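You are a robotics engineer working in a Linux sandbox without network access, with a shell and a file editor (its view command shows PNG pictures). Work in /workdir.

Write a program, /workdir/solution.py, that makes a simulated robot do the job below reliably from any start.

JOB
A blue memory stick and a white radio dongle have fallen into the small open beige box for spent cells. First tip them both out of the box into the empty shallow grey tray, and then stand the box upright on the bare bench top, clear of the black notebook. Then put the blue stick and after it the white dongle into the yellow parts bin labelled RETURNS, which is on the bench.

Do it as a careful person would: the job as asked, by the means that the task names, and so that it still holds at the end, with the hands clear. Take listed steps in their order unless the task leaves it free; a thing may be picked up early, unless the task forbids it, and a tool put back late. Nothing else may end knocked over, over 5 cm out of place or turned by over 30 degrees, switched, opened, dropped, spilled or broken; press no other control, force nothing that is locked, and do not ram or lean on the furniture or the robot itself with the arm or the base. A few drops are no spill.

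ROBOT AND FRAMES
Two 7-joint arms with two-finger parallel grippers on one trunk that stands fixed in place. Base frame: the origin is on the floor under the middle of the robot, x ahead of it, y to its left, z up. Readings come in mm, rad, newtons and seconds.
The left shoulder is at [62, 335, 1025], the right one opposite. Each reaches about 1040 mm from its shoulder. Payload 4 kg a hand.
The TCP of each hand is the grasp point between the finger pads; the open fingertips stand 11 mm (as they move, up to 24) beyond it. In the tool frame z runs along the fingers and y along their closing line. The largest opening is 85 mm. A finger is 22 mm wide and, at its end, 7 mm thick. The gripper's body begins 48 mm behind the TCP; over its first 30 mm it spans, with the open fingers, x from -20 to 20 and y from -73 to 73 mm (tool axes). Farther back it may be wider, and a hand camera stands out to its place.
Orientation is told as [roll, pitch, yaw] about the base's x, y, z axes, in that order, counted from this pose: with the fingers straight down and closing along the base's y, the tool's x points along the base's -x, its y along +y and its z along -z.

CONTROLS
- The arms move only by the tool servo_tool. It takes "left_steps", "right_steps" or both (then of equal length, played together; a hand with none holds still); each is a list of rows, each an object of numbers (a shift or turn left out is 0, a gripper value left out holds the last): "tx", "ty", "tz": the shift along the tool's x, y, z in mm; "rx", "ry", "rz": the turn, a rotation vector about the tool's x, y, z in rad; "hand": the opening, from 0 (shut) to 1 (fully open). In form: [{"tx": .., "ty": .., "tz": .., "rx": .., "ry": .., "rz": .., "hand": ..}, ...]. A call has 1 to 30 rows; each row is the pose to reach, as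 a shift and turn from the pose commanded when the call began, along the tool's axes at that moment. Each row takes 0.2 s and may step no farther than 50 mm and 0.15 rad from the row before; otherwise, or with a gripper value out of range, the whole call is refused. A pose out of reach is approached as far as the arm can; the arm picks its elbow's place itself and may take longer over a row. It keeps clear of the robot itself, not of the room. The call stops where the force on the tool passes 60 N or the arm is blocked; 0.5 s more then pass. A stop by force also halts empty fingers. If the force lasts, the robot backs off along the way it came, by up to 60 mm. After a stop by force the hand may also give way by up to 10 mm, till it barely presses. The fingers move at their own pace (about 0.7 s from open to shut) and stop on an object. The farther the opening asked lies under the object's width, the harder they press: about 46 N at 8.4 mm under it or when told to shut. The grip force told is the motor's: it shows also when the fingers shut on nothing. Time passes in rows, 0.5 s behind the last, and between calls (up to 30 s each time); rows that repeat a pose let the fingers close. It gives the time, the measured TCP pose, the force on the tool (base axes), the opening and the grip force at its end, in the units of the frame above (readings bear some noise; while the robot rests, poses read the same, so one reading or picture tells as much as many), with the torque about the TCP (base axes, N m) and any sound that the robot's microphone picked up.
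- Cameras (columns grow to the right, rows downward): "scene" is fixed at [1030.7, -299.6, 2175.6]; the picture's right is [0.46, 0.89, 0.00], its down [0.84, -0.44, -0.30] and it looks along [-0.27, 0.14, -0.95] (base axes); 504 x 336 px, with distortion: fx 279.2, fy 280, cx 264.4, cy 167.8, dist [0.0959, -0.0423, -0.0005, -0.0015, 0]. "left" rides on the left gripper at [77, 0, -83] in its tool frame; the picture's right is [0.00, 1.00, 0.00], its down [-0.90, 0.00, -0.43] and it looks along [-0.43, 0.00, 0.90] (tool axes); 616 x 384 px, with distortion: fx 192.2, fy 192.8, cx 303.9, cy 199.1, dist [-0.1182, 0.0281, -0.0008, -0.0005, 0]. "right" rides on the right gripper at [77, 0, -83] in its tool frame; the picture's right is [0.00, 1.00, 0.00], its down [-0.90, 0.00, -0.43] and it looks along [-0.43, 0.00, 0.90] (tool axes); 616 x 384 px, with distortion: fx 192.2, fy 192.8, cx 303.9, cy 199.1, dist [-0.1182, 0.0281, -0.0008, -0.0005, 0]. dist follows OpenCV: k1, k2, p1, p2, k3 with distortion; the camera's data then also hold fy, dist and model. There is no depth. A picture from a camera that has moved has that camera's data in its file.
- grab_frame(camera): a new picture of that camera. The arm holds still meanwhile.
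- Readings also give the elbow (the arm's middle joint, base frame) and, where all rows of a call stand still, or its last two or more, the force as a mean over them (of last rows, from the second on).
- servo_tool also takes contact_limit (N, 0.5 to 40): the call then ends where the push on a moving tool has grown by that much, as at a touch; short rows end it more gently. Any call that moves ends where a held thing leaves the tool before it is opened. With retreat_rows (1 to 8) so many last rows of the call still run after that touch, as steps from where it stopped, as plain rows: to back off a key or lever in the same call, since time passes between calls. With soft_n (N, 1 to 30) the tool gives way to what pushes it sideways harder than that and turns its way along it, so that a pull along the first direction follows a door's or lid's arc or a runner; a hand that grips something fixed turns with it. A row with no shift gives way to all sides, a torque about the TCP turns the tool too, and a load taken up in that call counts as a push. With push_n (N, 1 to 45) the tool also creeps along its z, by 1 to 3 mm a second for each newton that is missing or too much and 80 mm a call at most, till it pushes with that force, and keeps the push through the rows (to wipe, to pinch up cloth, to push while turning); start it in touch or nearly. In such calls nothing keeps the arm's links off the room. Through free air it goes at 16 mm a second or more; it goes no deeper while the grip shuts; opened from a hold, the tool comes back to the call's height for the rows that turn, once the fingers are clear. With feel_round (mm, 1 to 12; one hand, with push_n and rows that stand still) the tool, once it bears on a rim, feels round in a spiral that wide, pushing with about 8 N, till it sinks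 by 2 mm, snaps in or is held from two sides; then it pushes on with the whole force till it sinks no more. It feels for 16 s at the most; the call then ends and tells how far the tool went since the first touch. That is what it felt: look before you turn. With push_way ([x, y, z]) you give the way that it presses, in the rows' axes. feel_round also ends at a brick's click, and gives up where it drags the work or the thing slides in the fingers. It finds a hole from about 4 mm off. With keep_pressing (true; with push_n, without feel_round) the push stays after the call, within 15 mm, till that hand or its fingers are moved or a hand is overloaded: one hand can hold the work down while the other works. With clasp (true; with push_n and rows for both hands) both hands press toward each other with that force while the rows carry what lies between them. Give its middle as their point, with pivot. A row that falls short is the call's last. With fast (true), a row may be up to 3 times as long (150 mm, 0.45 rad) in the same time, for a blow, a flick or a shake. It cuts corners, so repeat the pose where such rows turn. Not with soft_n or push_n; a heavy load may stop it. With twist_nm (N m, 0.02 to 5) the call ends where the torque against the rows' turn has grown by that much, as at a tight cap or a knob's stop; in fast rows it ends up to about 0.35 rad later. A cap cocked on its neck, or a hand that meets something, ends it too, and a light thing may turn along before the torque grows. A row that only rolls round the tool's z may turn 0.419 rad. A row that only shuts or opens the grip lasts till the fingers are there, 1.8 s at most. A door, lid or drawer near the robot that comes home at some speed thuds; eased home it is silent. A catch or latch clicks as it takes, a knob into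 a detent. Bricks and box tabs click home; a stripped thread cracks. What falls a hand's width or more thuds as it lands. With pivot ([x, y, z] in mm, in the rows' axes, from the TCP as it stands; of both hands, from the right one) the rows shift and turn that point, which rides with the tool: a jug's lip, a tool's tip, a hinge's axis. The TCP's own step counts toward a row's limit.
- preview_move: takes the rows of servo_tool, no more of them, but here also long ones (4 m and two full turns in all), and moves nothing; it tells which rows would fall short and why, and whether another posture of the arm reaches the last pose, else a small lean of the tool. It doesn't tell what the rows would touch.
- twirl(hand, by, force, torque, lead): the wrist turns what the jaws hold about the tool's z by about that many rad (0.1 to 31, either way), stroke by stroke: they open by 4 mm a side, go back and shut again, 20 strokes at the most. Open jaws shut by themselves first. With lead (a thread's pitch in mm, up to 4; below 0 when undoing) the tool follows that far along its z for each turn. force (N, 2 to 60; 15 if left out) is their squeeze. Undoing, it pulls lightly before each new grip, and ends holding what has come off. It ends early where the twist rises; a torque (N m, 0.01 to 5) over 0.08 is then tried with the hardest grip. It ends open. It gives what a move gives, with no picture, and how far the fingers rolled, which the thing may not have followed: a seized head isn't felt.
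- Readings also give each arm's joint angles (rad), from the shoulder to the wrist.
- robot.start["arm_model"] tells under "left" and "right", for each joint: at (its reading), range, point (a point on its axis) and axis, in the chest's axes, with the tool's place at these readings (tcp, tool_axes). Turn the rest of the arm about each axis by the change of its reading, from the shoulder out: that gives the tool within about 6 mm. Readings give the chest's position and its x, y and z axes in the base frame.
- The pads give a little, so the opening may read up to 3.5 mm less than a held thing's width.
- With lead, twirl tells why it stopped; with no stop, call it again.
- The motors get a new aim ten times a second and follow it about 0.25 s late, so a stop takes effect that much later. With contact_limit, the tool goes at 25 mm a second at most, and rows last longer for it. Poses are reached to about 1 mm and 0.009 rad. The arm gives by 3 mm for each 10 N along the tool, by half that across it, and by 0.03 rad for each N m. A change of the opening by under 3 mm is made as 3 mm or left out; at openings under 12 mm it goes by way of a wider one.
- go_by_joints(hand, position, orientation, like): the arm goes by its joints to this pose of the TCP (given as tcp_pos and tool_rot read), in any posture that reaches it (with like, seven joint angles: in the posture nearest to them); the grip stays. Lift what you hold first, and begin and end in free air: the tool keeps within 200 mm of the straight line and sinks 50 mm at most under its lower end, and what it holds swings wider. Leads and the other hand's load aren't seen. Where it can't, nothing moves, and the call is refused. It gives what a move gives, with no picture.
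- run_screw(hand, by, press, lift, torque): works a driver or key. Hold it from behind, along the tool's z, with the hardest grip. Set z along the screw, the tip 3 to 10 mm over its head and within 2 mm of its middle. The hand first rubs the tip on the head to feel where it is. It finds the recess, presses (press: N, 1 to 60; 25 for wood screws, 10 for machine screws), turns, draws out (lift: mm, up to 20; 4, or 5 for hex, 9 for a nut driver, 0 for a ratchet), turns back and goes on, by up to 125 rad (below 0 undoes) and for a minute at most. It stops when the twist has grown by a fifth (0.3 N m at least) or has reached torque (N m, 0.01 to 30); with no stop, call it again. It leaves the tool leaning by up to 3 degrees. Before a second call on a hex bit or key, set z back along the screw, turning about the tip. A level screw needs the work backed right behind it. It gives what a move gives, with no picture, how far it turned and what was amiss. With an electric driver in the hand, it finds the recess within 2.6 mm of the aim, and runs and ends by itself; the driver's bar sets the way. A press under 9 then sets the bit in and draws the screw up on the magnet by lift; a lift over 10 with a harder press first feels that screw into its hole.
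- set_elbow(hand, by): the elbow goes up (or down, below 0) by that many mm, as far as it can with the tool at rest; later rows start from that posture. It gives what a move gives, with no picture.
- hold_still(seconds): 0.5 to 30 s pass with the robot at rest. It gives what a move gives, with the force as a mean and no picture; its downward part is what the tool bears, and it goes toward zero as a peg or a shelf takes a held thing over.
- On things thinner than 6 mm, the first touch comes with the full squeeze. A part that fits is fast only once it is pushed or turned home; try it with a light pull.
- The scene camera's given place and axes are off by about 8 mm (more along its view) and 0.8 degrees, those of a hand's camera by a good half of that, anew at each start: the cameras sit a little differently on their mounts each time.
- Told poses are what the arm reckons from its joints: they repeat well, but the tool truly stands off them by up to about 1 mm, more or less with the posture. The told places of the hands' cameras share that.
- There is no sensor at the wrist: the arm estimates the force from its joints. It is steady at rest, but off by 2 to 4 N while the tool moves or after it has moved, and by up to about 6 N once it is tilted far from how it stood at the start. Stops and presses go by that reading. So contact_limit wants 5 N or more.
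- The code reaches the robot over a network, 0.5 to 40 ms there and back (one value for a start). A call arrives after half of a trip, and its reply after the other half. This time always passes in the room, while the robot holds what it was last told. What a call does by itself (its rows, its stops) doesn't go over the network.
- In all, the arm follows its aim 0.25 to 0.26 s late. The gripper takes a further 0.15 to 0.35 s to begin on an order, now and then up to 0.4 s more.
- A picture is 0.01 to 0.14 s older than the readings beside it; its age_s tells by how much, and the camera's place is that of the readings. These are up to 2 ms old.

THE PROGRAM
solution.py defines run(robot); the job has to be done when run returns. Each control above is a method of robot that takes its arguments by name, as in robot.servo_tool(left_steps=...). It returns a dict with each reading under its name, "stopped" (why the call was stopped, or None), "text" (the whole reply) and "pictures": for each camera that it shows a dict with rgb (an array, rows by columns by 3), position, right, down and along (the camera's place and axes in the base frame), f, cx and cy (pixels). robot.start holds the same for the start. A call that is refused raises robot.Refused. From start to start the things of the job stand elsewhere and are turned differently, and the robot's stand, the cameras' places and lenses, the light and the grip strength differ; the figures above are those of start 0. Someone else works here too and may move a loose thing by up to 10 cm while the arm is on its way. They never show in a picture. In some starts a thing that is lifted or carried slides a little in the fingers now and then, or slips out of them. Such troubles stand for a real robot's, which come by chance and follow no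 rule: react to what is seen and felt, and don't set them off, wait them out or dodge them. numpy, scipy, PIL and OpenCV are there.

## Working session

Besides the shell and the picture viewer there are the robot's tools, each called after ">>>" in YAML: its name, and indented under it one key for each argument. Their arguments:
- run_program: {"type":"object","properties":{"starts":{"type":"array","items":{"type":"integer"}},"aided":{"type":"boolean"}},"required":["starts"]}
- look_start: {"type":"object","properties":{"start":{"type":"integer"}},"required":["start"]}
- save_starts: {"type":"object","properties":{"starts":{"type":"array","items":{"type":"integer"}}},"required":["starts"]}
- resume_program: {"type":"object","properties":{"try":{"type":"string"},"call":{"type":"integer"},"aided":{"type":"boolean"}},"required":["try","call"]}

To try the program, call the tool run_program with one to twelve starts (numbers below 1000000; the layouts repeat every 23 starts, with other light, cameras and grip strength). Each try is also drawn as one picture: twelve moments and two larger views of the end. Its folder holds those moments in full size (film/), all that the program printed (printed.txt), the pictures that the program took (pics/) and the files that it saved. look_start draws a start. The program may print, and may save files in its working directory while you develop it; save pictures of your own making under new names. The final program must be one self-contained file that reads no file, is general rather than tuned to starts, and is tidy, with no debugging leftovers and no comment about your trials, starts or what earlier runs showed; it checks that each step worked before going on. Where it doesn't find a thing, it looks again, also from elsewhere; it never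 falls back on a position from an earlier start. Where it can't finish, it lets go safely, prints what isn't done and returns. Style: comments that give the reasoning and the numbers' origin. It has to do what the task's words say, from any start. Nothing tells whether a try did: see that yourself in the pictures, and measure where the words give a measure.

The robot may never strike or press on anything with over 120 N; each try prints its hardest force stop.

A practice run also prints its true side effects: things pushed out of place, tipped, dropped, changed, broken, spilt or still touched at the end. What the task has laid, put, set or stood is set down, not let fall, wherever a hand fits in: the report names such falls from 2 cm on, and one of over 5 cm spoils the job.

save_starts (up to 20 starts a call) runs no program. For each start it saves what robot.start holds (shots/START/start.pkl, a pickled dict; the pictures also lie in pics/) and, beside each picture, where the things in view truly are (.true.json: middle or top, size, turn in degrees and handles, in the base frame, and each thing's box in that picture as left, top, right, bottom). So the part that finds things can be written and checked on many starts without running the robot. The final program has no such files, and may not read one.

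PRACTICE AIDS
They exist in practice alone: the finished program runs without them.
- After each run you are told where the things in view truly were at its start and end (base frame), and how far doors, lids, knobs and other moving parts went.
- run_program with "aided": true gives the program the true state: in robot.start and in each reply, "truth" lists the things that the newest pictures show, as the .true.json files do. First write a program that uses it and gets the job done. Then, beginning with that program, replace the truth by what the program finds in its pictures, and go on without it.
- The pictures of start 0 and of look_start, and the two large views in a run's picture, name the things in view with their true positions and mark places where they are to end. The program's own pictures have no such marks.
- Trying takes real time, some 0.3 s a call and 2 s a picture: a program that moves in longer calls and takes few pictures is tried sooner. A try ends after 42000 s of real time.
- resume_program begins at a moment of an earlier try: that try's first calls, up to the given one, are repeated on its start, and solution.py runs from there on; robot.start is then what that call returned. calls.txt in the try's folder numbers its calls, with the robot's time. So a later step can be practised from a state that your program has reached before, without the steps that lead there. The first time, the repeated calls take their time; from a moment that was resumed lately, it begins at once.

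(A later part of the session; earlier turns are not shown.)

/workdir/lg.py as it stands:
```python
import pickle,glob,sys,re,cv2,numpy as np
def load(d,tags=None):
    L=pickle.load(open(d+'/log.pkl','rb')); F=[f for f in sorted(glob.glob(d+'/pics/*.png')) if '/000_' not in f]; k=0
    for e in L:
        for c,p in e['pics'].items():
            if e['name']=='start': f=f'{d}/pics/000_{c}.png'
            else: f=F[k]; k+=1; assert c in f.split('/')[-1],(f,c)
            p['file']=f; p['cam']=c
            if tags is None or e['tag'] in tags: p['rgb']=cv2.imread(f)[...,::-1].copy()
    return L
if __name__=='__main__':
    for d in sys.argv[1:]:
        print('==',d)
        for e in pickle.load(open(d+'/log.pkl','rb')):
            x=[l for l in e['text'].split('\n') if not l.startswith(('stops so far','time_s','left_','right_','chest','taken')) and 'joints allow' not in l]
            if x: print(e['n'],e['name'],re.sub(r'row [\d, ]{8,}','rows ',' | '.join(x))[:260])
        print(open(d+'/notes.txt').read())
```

>>> run_program:
  starts: [71,72,75,76,77,78,79,80,81,82,83,84]
  aided: true

```text
start 71: the program ran to its end; ended at 392 s after 206 calls; force stops 0; side effects: none; picture: runs/021_start71/film.png
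truly, at the start (base frame, mm): spent cell box middle [530.0, 150.0, 953.0], turned 0.0 degrees; flashed board tray middle [560.0, -24.0, 917.0], turned 140.0 degrees; bench top top [680.0, -140.0, 910.0], turned -90.0 degrees; parts bin middle [553.0, -261.0, 972.0], turned 3.0 degrees; radio dongle middle [526.0, 150.0, 939.0], turned -90.0 degrees; notebook middle [540.0, 160.0, 916.0], turned -90.0 degrees
truly, at the end (base frame, mm): spent cell box middle [522.0, 345.0, 940.0], turned -90.0 degrees; flashed board tray middle [559.0, -23.0, 917.0], turned 140.0 degrees; bench top top [680.0, -140.0, 910.0], turned -90.0 degrees; memory stick middle [529.0, -337.0, 918.0], turned -47.0 degrees; parts bin middle [553.0, -261.0, 972.0], turned 3.0 degrees; radio dongle middle [527.0, -262.0, 918.0], turned -62.0 degrees; microfibre cloth middle [613.0, 608.0, 921.0], its own corners [[503.0, 701.0, 922.0], [518.0, 504.0, 921.0], [716.0, 518.0, 921.0], [701.0, 715.0, 921.0]], 100% lying open; soldering iron middle [720.0, -621.0, 949.0], turned -90.0 degrees; iron rest middle [720.0, -638.0, 937.0], turned -90.0 degrees; iron cord middle [782.0, -556.0, 917.0]; mug middle [800.0, 540.0, 967.0], turned 110.0 degrees
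truly, parts that move: laptop enter key slides from 0 (shut) to 2 (open) mm: -0 at the start, -0 to -0 on the way, -0 at the end; laptop backspace key slides from 0 (shut) to 2 (open) mm: -0 at the start, -0 to -0 on the way, -0 at the end; laptop delete key slides from 0 (shut) to 2 (open) mm: -0 at the start, -0 to -0 on the way, -0 at the end; flash button slides from 0 (shut) to 2 (open) mm: -0 at the start, -0 to -0 on the way, -0 at the end; analyser switch turns from -12 (shut) to 12 (open) degrees: -12 at the start, -12 to -12 on the way, -12 at the end; sweep button slides from 0 (shut) to 2 (open) mm: -0 at the start, -0 to -0 on the way, -0 at the end; start button slides from 0 (shut) to 2 (open) mm: -0 at the start, -0 to -0 on the way, -0 at the end; top bench drawer slides from 0 (shut) to 380 (open) mm: 0 at the start, 0 to 0 on the way, 0 at the end
Setback: the left arm fell short of its aim.
Setback: the box slipped out of the fingers.
Setback: the stick slipped out of the fingers.
The job is done.

start 72: the program ran to its end; ended at 299 s after 165 calls; force stops 0; side effects: none; picture: runs/021_start72/film.png
truly, at the start (base frame, mm): spent cell box middle [480.0, 200.0, 953.0], turned 0.0 degrees; flashed board tray middle [398.0, 31.0, 917.0], turned 20.0 degrees; bench top top [630.0, -90.0, 910.0], turned -90.0 degrees; parts bin middle [428.0, -172.0, 972.0], turned 60.0 degrees; radio dongle middle [476.0, 200.0, 939.0], turned -90.0 degrees; notebook middle [490.0, 210.0, 916.0], turned -90.0 degrees; case lid middle [645.0, -150.0, 945.0], turned -90.0 degrees; field case middle [645.0, -150.0, 927.0], turned -90.0 degrees; pen middle [630.0, 30.0, 915.0], turned -78.0 degrees; battery lead middle [685.0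, 6.0, 934.0]; antenna middle [769.0, -73.0, 1042.0], turned -84.0 degrees
truly, at the end (base frame, mm): spent cell box middle [501.0, 396.0, 940.0], turned 30.0 degrees; flashed board tray middle [398.0, 31.0, 917.0], turned 20.0 degrees; bench top top [630.0, -90.0, 910.0], turned -90.0 degrees; memory stick middle [448.0, -224.0, 918.0], turned 85.0 degrees; parts bin middle [428.0, -172.0, 972.0], turned 60.0 degrees; radio dongle middle [426.0, -131.0, 918.0], turned -95.0 degrees; microfibre cloth middle [563.0, 658.0, 921.0], its own corners [[453.0, 751.0, 922.0], [468.0, 554.0, 921.0], [666.0, 568.0, 921.0], [651.0, 765.0, 921.0]], 100% lying open; soldering iron middle [670.0, -571.0, 949.0], turned -90.0 degrees; iron rest middle [670.0, -588.0, 937.0], turned -90.0 degrees; mug middle [750.0, 590.0, 967.0], turned 110.0 degrees; radio board middle [682.0, 442.0, 918.0], turned -88.0 degrees; iron cord middle [732.0, -506.0, 917.0]; blank board tray middle [710.0, 405.0, 917.0], turned -90.0 degrees; radio board middle [682.0, 368.0, 918.0], turned -93.0 degrees; radio board middle [739.0, 442.0, 918.0], turned -89.0 degrees
truly, parts that move: flash button slides from 0 (shut) to 2 (open) mm: -0 at the start, -0 to -0 on the way, -0 at the end; start button slides from 0 (shut) to 2 (open) mm: -0 at the start, -0 to -0 on the way, -0 at the end
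The job is done.

start 75: the program ran to its end; ended at 314 s after 165 calls; force stops 0; side effects: none; picture: runs/021_start75/film.png
truly, at the start (base frame, mm): spent cell box middle [480.0, 200.0, 953.0], turned 0.0 degrees; flashed board tray middle [530.0, -42.0, 917.0], turned 95.0 degrees; bench top top [630.0, -90.0, 910.0], turned -90.0 degrees; parts bin middle [441.0, -273.0, 972.0], turned 64.0 degrees; radio dongle middle [476.0, 200.0, 939.0], turned -90.0 degrees; notebook middle [490.0, 210.0, 916.0], turned -90.0 degrees; case lid middle [645.0, -150.0, 945.0], turned -90.0 degrees; field case middle [645.0, -150.0, 927.0], turned -90.0 degrees
truly, at the end (base frame, mm): spent cell box middle [484.0, 394.0, 940.0], turned -89.0 degrees; flashed board tray middle [529.0, -42.0, 917.0], turned 96.0 degrees; bench top top [630.0, -90.0, 910.0], turned -90.0 degrees; memory stick middle [463.0, -262.0, 918.0], turned 16.0 degrees; parts bin middle [441.0, -273.0, 972.0], turned 64.0 degrees; radio dongle middle [407.0, -289.0, 918.0], turned 130.0 degrees; microfibre cloth middle [563.0, 658.0, 921.0], its own corners [[453.0, 751.0, 922.0], [468.0, 554.0, 921.0], [666.0, 568.0, 921.0], [651.0, 765.0, 921.0]], 100% lying open; soldering iron middle [670.0, -571.0, 949.0], turned -90.0 degrees; iron rest middle [670.0, -588.0, 937.0], turned -90.0 degrees; mug middle [750.0, 590.0, 967.0], turned 110.0 degrees; radio board middle [682.0, 442.0, 918.0], turned -88.0 degrees; iron cord middle [732.0, -506.0, 917.0]; blank board tray middle [710.0, 405.0, 917.0], turned -90.0 degrees; radio board middle [682.0, 368.0, 918.0], turned -93.0 degrees; radio board middle [739.0, 442.0, 918.0], turned -89.0 degrees
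truly, parts that move: flash button slides from 0 (shut) to 2 (open) mm: -0 at the start, -0 to -0 on the way, -0 at the end; sweep button slides from 0 (shut) to 2 (open) mm: -0 at the start, -0 to -0 on the way, -0 at the end; analyser switch turns from -12 (shut) to 12 (open) degrees: -12 at the start, -12 to -12 on the way, -12 at the end; start button slides from 0 (shut) to 2 (open) mm: -0 at the start, -0 to -0 on the way, -0 at the end
The job is done.

start 76: the program ran to its end; ended at 382 s after 217 calls; force stops 0; side effects: none; picture: runs/021_start76/film.png
truly, at the start (base frame, mm): spent cell box middle [480.0, 250.0, 953.0], turned 0.0 degrees; flashed board tray middle [511.0, 2.0, 917.0], turned -145.0 degrees; bench top top [630.0, -40.0, 910.0], turned -90.0 degrees; memory stick middle [478.0, 250.0, 931.0], turned -90.0 degrees; parts bin middle [446.0, -203.0, 972.0], turned -94.0 degrees; radio dongle middle [476.0, 250.0, 939.0], turned -90.0 degrees; notebook middle [490.0, 260.0, 916.0], turned -90.0 degrees; case lid middle [645.0, -100.0, 945.0], turned -90.0 degrees; field case middle [645.0, -100.0, 927.0], turned -90.0 degrees; pen middle [630.0, 80.0, 915.0], turned -78.0 degrees
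truly, at the end (base frame, mm): spent cell box middle [484.0, 444.0, 940.0], turned 90.0 degrees; flashed board tray middle [511.0, 3.0, 917.0], turned -145.0 degrees; bench top top [630.0, -40.0, 910.0], turned -90.0 degrees; memory stick middle [392.0, -224.0, 918.0], turned -22.0 degrees; parts bin middle [446.0, -203.0, 972.0], turned -94.0 degrees; radio dongle middle [459.0, -228.0, 918.0], turned 20.0 degrees; microfibre cloth middle [563.0, 708.0, 921.0], its own corners [[453.0, 801.0, 922.0], [468.0, 604.0, 921.0], [666.0, 618.0, 921.0], [651.0, 815.0, 921.0]], 100% lying open; soldering iron middle [670.0, -521.0, 949.0], turned -90.0 degrees; iron rest middle [670.0, -538.0, 937.0], turned -90.0 degrees; radio board middle [682.0, 492.0, 918.0], turned -88.0 degrees; mug middle [750.0, 640.0, 967.0], turned 110.0 degrees; radio board middle [682.0, 418.0, 918.0], turned -93.0 degrees; blank board tray middle [710.0, 455.0, 917.0], turned -90.0 degrees; radio board middle [739.0, 492.0, 918.0], turned -89.0 degrees; iron cord middle [732.0, -456.0, 917.0]; notebook middle [490.0, 260.0, 916.0], turned -90.0 degrees
truly, parts that move: flash button slides from 0 (shut) to 2 (open) mm: -0 at the start, -0 to -0 on the way, -0 at the end; sweep button slides from 0 (shut) to 2 (open) mm: -0 at the start, -0 to -0 on the way, -0 at the end; analyser switch turns from -12 (shut) to 12 (open) degrees: -12 at the start, -12 to -12 on the way, -12 at the end; start button slides from 0 (shut) to 2 (open) mm: -0 at the start, -0 to -0 on the way, -0 at the end
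Setback: stick and dongle are not both in the tray.
Setback: the stick slipped out of the fingers.
Setback: the dongle slipped out of the fingers.
The job is done.

start 77: the program ran to its end; ended at 171 s after 81 calls; force stops 0; side effects: none; picture: runs/021_start77/film.png
truly, at the start (base frame, mm): spent cell box middle [480.0, 200.0, 953.0], turned 0.0 degrees; flashed board tray middle [425.0, -103.0, 917.0], turned -49.0 degrees; bench top top [630.0, -90.0, 910.0], turned -90.0 degrees; parts bin middle [441.0, -365.0, 972.0], turned 143.0 degrees; radio dongle middle [476.0, 200.0, 939.0], turned -90.0 degrees; notebook middle [490.0, 210.0, 916.0], turned -90.0 degrees; case lid middle [645.0, -150.0, 945.0], turned -90.0 degrees; field case middle [645.0, -150.0, 927.0], turned -90.0 degrees; pen middle [630.0, 30.0, 915.0], turned -78.0 degrees
truly, at the end (base frame, mm): spent cell box middle [449.0, 398.0, 940.0], turned -90.0 degrees; flashed board tray middle [425.0, -103.0, 917.0], turned -49.0 degrees; bench top top [630.0, -90.0, 910.0], turned -90.0 degrees; memory stick middle [427.0, -86.0, 923.0], turned 9.0 degrees; parts bin middle [441.0, -365.0, 972.0], turned 143.0 degrees; radio dongle middle [419.0, -111.0, 918.0], turned 39.0 degrees; microfibre cloth middle [563.0, 658.0, 921.0], its own corners [[453.0, 751.0, 922.0], [468.0, 554.0, 921.0], [666.0, 568.0, 921.0], [651.0, 765.0, 921.0]], 100% lying open; soldering iron middle [670.0, -571.0, 949.0], turned -90.0 degrees; iron rest middle [670.0, -588.0, 937.0], turned -90.0 degrees; mug middle [750.0, 590.0, 967.0], turned 110.0 degrees; radio board middle [682.0, 442.0, 918.0], turned -88.0 degrees; iron cord middle [732.0, -506.0, 917.0]; blank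 board tray middle [710.0, 405.0, 917.0], turned -90.0 degrees; radio board middle [682.0, 368.0, 918.0], turned -93.0 degrees; radio board middle [739.0, 442.0, 918.0], turned -89.0 degrees
truly, parts that move: flash button slides from 0 (shut) to 2 (open) mm: -0 at the start, -0 to -0 on the way, -0 at the end; sweep button slides from 0 (shut) to 2 (open) mm: -0 at the start, -0 to -0 on the way, -0 at the end
Setback: the left arm was stopped: stopped in row 16 (left hand): the arm was blocked (upper arm on something outside); the commanded pose is now the measured one.
Stopped: it found no way there; nothing moved. Not done: tip stick and dongle into the tray; stand the box on the bare bench; put the stick into the bin; put the dongle into the bin.

start 78: the program ran to its end; ended at 307 s after 165 calls; force stops 0; side effects: none; picture: runs/021_start78/film.png
truly, at the start (base frame, mm): spent cell box middle [480.0, 150.0, 953.0], turned 0.0 degrees; flashed board tray middle [412.0, -52.0, 917.0], turned -118.0 degrees; bench top top [630.0, -140.0, 910.0], turned -90.0 degrees; parts bin middle [446.0, -484.0, 972.0], turned 23.0 degrees; radio dongle middle [476.0, 150.0, 939.0], turned -90.0 degrees; notebook middle [490.0, 160.0, 916.0], turned -90.0 degrees; case lid middle [645.0, -200.0, 945.0], turned -90.0 degrees; pen middle [630.0, -20.0, 915.0], turned -78.0 degrees; field case middle [645.0, -200.0, 927.0], turned -90.0 degrees
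truly, at the end (base frame, mm): spent cell box middle [484.0, 349.0, 940.0], turned -90.0 degrees; flashed board tray middle [412.0, -52.0, 917.0], turned -118.0 degrees; bench top top [630.0, -140.0, 910.0], turned -90.0 degrees; memory stick middle [495.0, -503.0, 918.0], turned -132.0 degrees; parts bin middle [446.0, -484.0, 972.0], turned 23.0 degrees; radio dongle middle [422.0, -476.0, 918.0], turned 153.0 degrees; microfibre cloth middle [563.0, 608.0, 921.0], its own corners [[453.0, 701.0, 922.0], [468.0, 504.0, 921.0], [666.0, 518.0, 921.0], [651.0, 715.0, 921.0]], 100% lying open; soldering iron middle [670.0, -621.0, 949.0], turned -90.0 degrees; iron rest middle [670.0, -638.0, 937.0], turned -90.0 degrees; mug middle [750.0, 540.0, 967.0], turned 110.0 degrees; iron cord middle [732.0, -556.0, 917.0]; radio board middle [682.0, 392.0, 918.0], turned -88.0 degrees
truly, parts that move: laptop enter key slides from 0 (shut) to 2 (open) mm: -0 at the start, -0 to -0 on the way, -0 at the end; laptop backspace key slides from 0 (shut) to 2 (open) mm: -0 at the start, -0 to -0 on the way, -0 at the end; laptop delete key slides from 0 (shut) to 2 (open) mm: -0 at the start, -0 to -0 on the way, -0 at the end; flash button slides from 0 (shut) to 2 (open) mm: -0 at the start, -0 to -0 on the way, -0 at the end; analyser switch turns from -12 (shut) to 12 (open) degrees: -12 at the start, -12 to -12 on the way, -12 at the end; sweep button slides from 0 (shut) to 2 (open) mm: -0 at the start, -0 to -0 on the way, -0 at the end
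The job is done.

start 79: the program ran to its end; ended at 304 s after 164 calls; force stops 0; side effects: none; picture: runs/021_start79/film.png
truly, at the start (base frame, mm): spent cell box middle [530.0, 250.0, 953.0], turned 0.0 degrees; flashed board tray middle [513.0, 59.0, 917.0], turned -63.0 degrees; bench top top [680.0, -40.0, 910.0], turned -90.0 degrees; memory stick middle [528.0, 250.0, 931.0], turned -90.0 degrees; parts bin middle [480.0, -159.0, 972.0], turned -106.0 degrees; radio dongle middle [526.0, 250.0, 939.0], turned -90.0 degrees; notebook middle [540.0, 260.0, 916.0], turned -90.0 degrees; case lid middle [695.0, -100.0, 945.0], turned -90.0 degrees; field case middle [695.0, -100.0, 927.0], turned -90.0 degrees
truly, at the end (base frame, mm): spent cell box middle [570.0, 464.0, 940.0], turned -75.0 degrees; flashed board tray middle [513.0, 60.0, 917.0], turned -63.0 degrees; bench top top [680.0, -40.0, 910.0], turned -90.0 degrees; memory stick middle [462.0, -134.0, 918.0], turned 24.0 degrees; parts bin middle [480.0, -159.0, 972.0], turned -106.0 degrees; radio dongle middle [528.0, -152.0, 918.0], turned 124.0 degrees; microfibre cloth middle [613.0, 708.0, 921.0], its own corners [[503.0, 801.0, 922.0], [518.0, 604.0, 921.0], [716.0, 618.0, 921.0], [701.0, 815.0, 921.0]], 100% lying open; soldering iron middle [720.0, -521.0, 949.0], turned -90.0 degrees; iron rest middle [720.0, -538.0, 937.0], turned -90.0 degrees; radio board middle [732.0, 492.0, 918.0], turned -88.0 degrees; mug middle [800.0, 640.0, 967.0], turned 110.0 degrees; radio board middle [732.0, 418.0, 918.0], turned -93.0 degrees
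truly, parts that move: flash button slides from 0 (shut) to 2 (open) mm: -0 at the start, -0 to -0 on the way, -0 at the end; start button slides from 0 (shut) to 2 (open) mm: -0 at the start, -0 to -0 on the way, -0 at the end; sweep button slides from 0 (shut) to 2 (open) mm: -0 at the start, -0 to -0 on the way, -0 at the end; analyser switch turns from -12 (shut) to 12 (open) degrees: -12 at the start, -12 to -12 on the way, -12 at the end
The job is done.

start 80: the program ran to its end; ended at 333 s after 186 calls; force stops 0; side effects: none; picture: runs/021_start80/film.png
truly, at the start (base frame, mm): spent cell box middle [480.0, 200.0, 953.0], turned 0.0 degrees; flashed board tray middle [508.0, 47.0, 917.0], turned 149.0 degrees; bench top top [630.0, -90.0, 910.0], turned -90.0 degrees; parts bin middle [499.0, -203.0, 972.0], turned -179.0 degrees; radio dongle middle [476.0, 200.0, 939.0], turned -90.0 degrees; notebook middle [490.0, 210.0, 916.0], turned -90.0 degrees; case lid middle [645.0, -150.0, 945.0], turned -90.0 degrees; field case middle [645.0, -150.0, 927.0], turned -90.0 degrees; pen middle [630.0, 30.0, 915.0], turned -78.0 degrees
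truly, at the end (base frame, mm): spent cell box middle [484.0, 397.0, 940.0], turned -90.0 degrees; flashed board tray middle [510.0, 48.0, 917.0], turned 149.0 degrees; bench top top [630.0, -90.0, 910.0], turned -90.0 degrees; memory stick middle [530.0, -219.0, 918.0], turned 53.0 degrees; parts bin middle [499.0, -203.0, 972.0], turned -179.0 degrees; radio dongle middle [481.0, -160.0, 918.0], turned -128.0 degrees; microfibre cloth middle [563.0, 658.0, 921.0], its own corners [[453.0, 751.0, 922.0], [468.0, 554.0, 921.0], [666.0, 568.0, 921.0], [651.0, 765.0, 921.0]], 100% lying open; soldering iron middle [670.0, -571.0, 949.0], turned -90.0 degrees; iron rest middle [670.0, -588.0, 937.0], turned -90.0 degrees; mug middle [750.0, 590.0, 967.0], turned 110.0 degrees; radio board middle [682.0, 442.0, 918.0], turned -88.0 degrees; iron cord middle [732.0, -506.0, 917.0]; blank board tray middle [710.0, 405.0, 917.0], turned -90.0 degrees; radio board middle [682.0, 368.0, 918.0], turned -93.0 degrees; radio board middle [739.0, 442.0, 918.0], turned -89.0 degrees
truly, parts that move: flash button slides from 0 (shut) to 2 (open) mm: -0 at the start, -0 to -0 on the way, -0 at the end; analyser switch turns from -12 (shut) to 12 (open) degrees: -12 at the start, -12 to -12 on the way, -12 at the end; sweep button slides from 0 (shut) to 2 (open) mm: -0 at the start, -0 to -0 on the way, -0 at the end; start button slides from 0 (shut) to 2 (open) mm: -0 at the start, -0 to -0 on the way, -0 at the end
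The job is done.

start 81: the program ran to its end; ended at 288 s after 163 calls; force stops 0; side effects: none; picture: runs/021_start81/film.png
truly, at the start (base frame, mm): spent cell box middle [580.0, 200.0, 953.0], turned 0.0 degrees; flashed board tray middle [576.0, -18.0, 917.0], turned -63.0 degrees; bench top top [730.0, -90.0, 910.0], turned -90.0 degrees; parts bin middle [546.0, -385.0, 972.0], turned -137.0 degrees; radio dongle middle [576.0, 200.0, 939.0], turned -90.0 degrees; notebook middle [590.0, 210.0, 916.0], turned -90.0 degrees
truly, at the end (base frame, mm): spent cell box middle [603.0, 408.0, 940.0], turned 30.0 degrees; flashed board tray middle [576.0, -17.0, 917.0], turned -63.0 degrees; bench top top [730.0, -90.0, 910.0], turned -90.0 degrees; memory stick middle [517.0, -327.0, 918.0], turned -7.0 degrees; parts bin middle [546.0, -385.0, 972.0], turned -137.0 degrees; radio dongle middle [573.0, -377.0, 918.0], turned -7.0 degrees; microfibre cloth middle [663.0, 658.0, 921.0], its own corners [[553.0, 751.0, 922.0], [568.0, 554.0, 921.0], [766.0, 568.0, 921.0], [751.0, 765.0, 921.0]], 100% lying open; soldering iron middle [770.0, -571.0, 949.0], turned -90.0 degrees; iron rest middle [770.0, -588.0, 937.0], turned -90.0 degrees
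truly, parts that move: flash button slides from 0 (shut) to 2 (open) mm: -0 at the start, -0 to -0 on the way, -0 at the end; start button slides from 0 (shut) to 2 (open) mm: -0 at the start, -0 to -0 on the way, -0 at the end; sweep button slides from 0 (shut) to 2 (open) mm: -0 at the start, -0 to -0 on the way, -0 at the end; analyser switch turns from -12 (shut) to 12 (open) degrees: -12 at the start, -12 to -12 on the way, -12 at the end
The job is done.

start 82: the program ran to its end; ended at 316 s after 164 calls; force stops 0; side effects: none; picture: runs/021_start82/film.png
truly, at the start (base frame, mm): spent cell box middle [480.0, 150.0, 953.0], turned 0.0 degrees; flashed board tray middle [469.0, -36.0, 917.0], turned 60.0 degrees; bench top top [630.0, -140.0, 910.0], turned -90.0 degrees; parts bin middle [470.0, -453.0, 972.0], turned 45.0 degrees; radio dongle middle [476.0, 150.0, 939.0], turned -90.0 degrees; notebook middle [490.0, 160.0, 916.0], turned -90.0 degrees; case lid middle [645.0, -200.0, 945.0], turned -90.0 degrees; pen middle [630.0, -20.0, 915.0], turned -78.0 degrees; field case middle [645.0, -200.0, 927.0], turned -90.0 degrees
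truly, at the end (base frame, mm): spent cell box middle [466.0, 345.0, 940.0], turned -90.0 degrees; flashed board tray middle [469.0, -36.0, 917.0], turned 60.0 degrees; bench top top [630.0, -140.0, 910.0], turned -90.0 degrees; memory stick middle [486.0, -442.0, 918.0], turned 95.0 degrees; parts bin middle [470.0, -453.0, 972.0], turned 45.0 degrees; radio dongle middle [480.0, -505.0, 918.0], turned -20.0 degrees; microfibre cloth middle [563.0, 608.0, 921.0], its own corners [[453.0, 701.0, 922.0], [468.0, 504.0, 921.0], [666.0, 518.0, 921.0], [651.0, 715.0, 921.0]], 100% lying open; soldering iron middle [670.0, -621.0, 949.0], turned -90.0 degrees; iron rest middle [670.0, -638.0, 937.0], turned -90.0 degrees; mug middle [750.0, 540.0, 967.0], turned 110.0 degrees; iron cord middle [732.0, -556.0, 917.0]; radio board middle [682.0, 392.0, 918.0], turned -88.0 degrees
truly, parts that move: laptop backspace key slides from 0 (shut) to 2 (open) mm: -0 at the start, -0 to -0 on the way, -0 at the end; laptop delete key slides from 0 (shut) to 2 (open) mm: -0 at the start, -0 to -0 on the way, -0 at the end; analyser switch turns from -12 (shut) to 12 (open) degrees: -12 at the start, -12 to -12 on the way, -12 at the end; flash button slides from 0 (shut) to 2 (open) mm: -0 at the start, -0 to -0 on the way, -0 at the end; sweep button slides from 0 (shut) to 2 (open) mm: -0 at the start, -0 to -0 on the way, -0 at the end; start button slides from 0 (shut) to 2 (open) mm: -0 at the start, -0 to -0 on the way, -0 at the end
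The job is done.

start 83: the program ran to its end; ended at 315 s after 164 calls; force stops 0; side effects: none; picture: runs/021_start83/film.png
truly, at the start (base frame, mm): spent cell box middle [580.0, 250.0, 953.0], turned 0.0 degrees; flashed board tray middle [560.0, 38.0, 917.0], turned -25.0 degrees; bench top top [730.0, -40.0, 910.0], turned -90.0 degrees; parts bin middle [515.0, -348.0, 972.0], turned -147.0 degrees; radio dongle middle [576.0, 250.0, 939.0], turned -90.0 degrees; notebook middle [590.0, 260.0, 916.0], turned -90.0 degrees
truly, at the end (base frame, mm): spent cell box middle [546.0, 448.0, 940.0], turned -75.0 degrees; flashed board tray middle [560.0, 38.0, 917.0], turned -25.0 degrees; bench top top [730.0, -40.0, 910.0], turned -90.0 degrees; memory stick middle [456.0, -301.0, 918.0], turned 82.0 degrees; parts bin middle [515.0, -348.0, 972.0], turned -147.0 degrees; radio dongle middle [493.0, -392.0, 918.0], turned -122.0 degrees; microfibre cloth middle [663.0, 708.0, 921.0], its own corners [[553.0, 801.0, 922.0], [568.0, 604.0, 921.0], [766.0, 618.0, 921.0], [751.0, 815.0, 921.0]], 100% lying open; soldering iron middle [770.0, -521.0, 949.0], turned -90.0 degrees; iron rest middle [770.0, -538.0, 937.0], turned -90.0 degrees
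truly, parts that move: flash button slides from 0 (shut) to 2 (open) mm: -0 at the start, -0 to -0 on the way, -0 at the end; start button slides from 0 (shut) to 2 (open) mm: -0 at the start, -0 to -0 on the way, -0 at the end; sweep button slides from 0 (shut) to 2 (open) mm: -0 at the start, -0 to -0 on the way, -0 at the end; analyser switch turns from -12 (shut) to 12 (open) degrees: -12 at the start, -12 to -12 on the way, -12 at the end
The job is done.

start 84: the program ran to its end; ended at 309 s after 164 calls; force stops 0; side effects: none; picture: runs/021_start84/film.png
truly, at the start (base frame, mm): spent cell box middle [530.0, 200.0, 953.0], turned 0.0 degrees; flashed board tray middle [541.0, -50.0, 917.0], turned -118.0 degrees; bench top top [680.0, -90.0, 910.0], turned -90.0 degrees; parts bin middle [512.0, -297.0, 972.0], turned 81.0 degrees; radio dongle middle [526.0, 200.0, 939.0], turned -90.0 degrees; notebook middle [540.0, 210.0, 916.0], turned -90.0 degrees; case lid middle [695.0, -150.0, 945.0], turned -90.0 degrees
truly, at the end (base frame, mm): spent cell box middle [497.0, 397.0, 940.0], turned -90.0 degrees; flashed board tray middle [540.0, -51.0, 917.0], turned -117.0 degrees; bench top top [680.0, -90.0, 910.0], turned -90.0 degrees; memory stick middle [518.0, -278.0, 918.0], turned 131.0 degrees; parts bin middle [512.0, -297.0, 972.0], turned 81.0 degrees; radio dongle middle [548.0, -330.0, 918.0], turned 16.0 degrees; microfibre cloth middle [613.0, 658.0, 921.0], its own corners [[503.0, 751.0, 922.0], [518.0, 554.0, 921.0], [716.0, 568.0, 921.0], [701.0, 765.0, 921.0]], 100% lying open; soldering iron middle [720.0, -571.0, 949.0], turned -90.0 degrees; iron rest middle [720.0, -588.0, 937.0], turned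 -90.0 degrees; mug middle [800.0, 590.0, 967.0], turned 110.0 degrees; radio board middle [732.0, 442.0, 918.0], turned -88.0 degrees
truly, parts that move: flash button slides from 0 (shut) to 2 (open) mm: -0 at the start, -0 to -0 on the way, -0 at the end; sweep button slides from 0 (shut) to 2 (open) mm: -0 at the start, -0 to -0 on the way, -0 at the end; analyser switch turns from -12 (shut) to 12 (open) degrees: -12 at the start, -12 to -12 on the way, -12 at the end
The job is done.
```

```bash
cd /workdir && ls runs | tail -15 && python3 lg.py runs/021_start77 | tail -60
```

```text
020_start72
020_start73
020_start74
021_start71
021_start72
021_start75
021_start76
021_start77
021_start78
021_start79
021_start80
021_start81
021_start82
021_start83
021_start84
== runs/021_start77
58 servo_tool the left upper arm leant on something, up to 60 N | hardest press of base, trunk or arm so far: 57 N | stopped in row 16 (left hand): the arm was blocked (upper arm on something outside); the commanded pose is now the measured one
59 servo_tool the left upper arm leant on something, up to 14 N | hardest press of base, trunk or arm so far: 57 N
66 servo_tool hardest press of base, trunk or arm so far: 57 N
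68 servo_tool hardest press of base, trunk or arm so far: 57 N
70 servo_tool hardest press of base, trunk or arm so far: 57 N | stopped in row 23 (left hand): the force on the tool changed by as much as was asked; the commanded pose now lies on the row's line, as far along as the tool got
71 servo_tool hardest press of base, trunk or arm so far: 57 N
72 servo_tool hardest press of base, trunk or arm so far: 57 N
73 servo_tool hardest press of base, trunk or arm so far: 57 N
74 go_by_joints hardest press of base, trunk or arm so far: 57 N
76 servo_tool hardest press of base, trunk or arm so far: 57 N
78 servo_tool hardest press of base, trunk or arm so far: 57 N
80 servo_tool hardest press of base, trunk or arm so far: 57 N
81 go_by_joints hardest press of base, trunk or arm so far: 57 N
[28] mount left 0.58
[28] mount right 0.6
[28] see tray [0.11, 0.55, 1.89] -0.03
[28] see bin [-0.85, -1.03, 0.89] 0.07
[28] see box [0.51, 1.64, -0.98] -0.23
[28] see notebook [0.51, 1.64, 0.89] 0.0
[33] see box [-0.63, -0.87, 0.19] -0.78
[33] plans left 59 3.95
[33] plans right 22 14.38
[39] grasp left -50 0
[40] pre 0.54 4.84
[44] held 0.85 2.24 [-1.36, 0.22, -0.29] -0.18
[49] see tray [-1.72, 0.66, 2.37] 0.01
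[49] binfit 63094.0 0.86 0.22
[50] held 0.84 3.87 [0.1, 0.67, -0.34] 0.33
[50] plans left 74 1.38
[52] pour 130.0 38 -1.01 [0.0, 0.0] 0.32
[53] held 0.78 0.33 [-1.3, 0.11, -0.15] 0.47
[55] held 0.78 0.38 [-1.22, 0.55, -0.53] -0.56
[57] held 0.77 0.21 [-1.25, -0.4, -0.83] 0.31
[58] SETBACK the left arm was stopped: stopped in row 16 (left hand): the arm was blocked (upper arm on something outside); the commanded pose is now the measured one
[64] held 0.81 0.64 [-0.27, -0.1, 0.17] 0.4
[66] upright 0 -90.0
[68] spot [448.51, 397.64, 910.89] -90.0 459
[69] held 0.67 1.6 [0.33, 0.47, -1.53] 0.39
[70] down True -0.91
[79] see box [-1.44, -0.8, 0.64] 0.65
cpu 23
```

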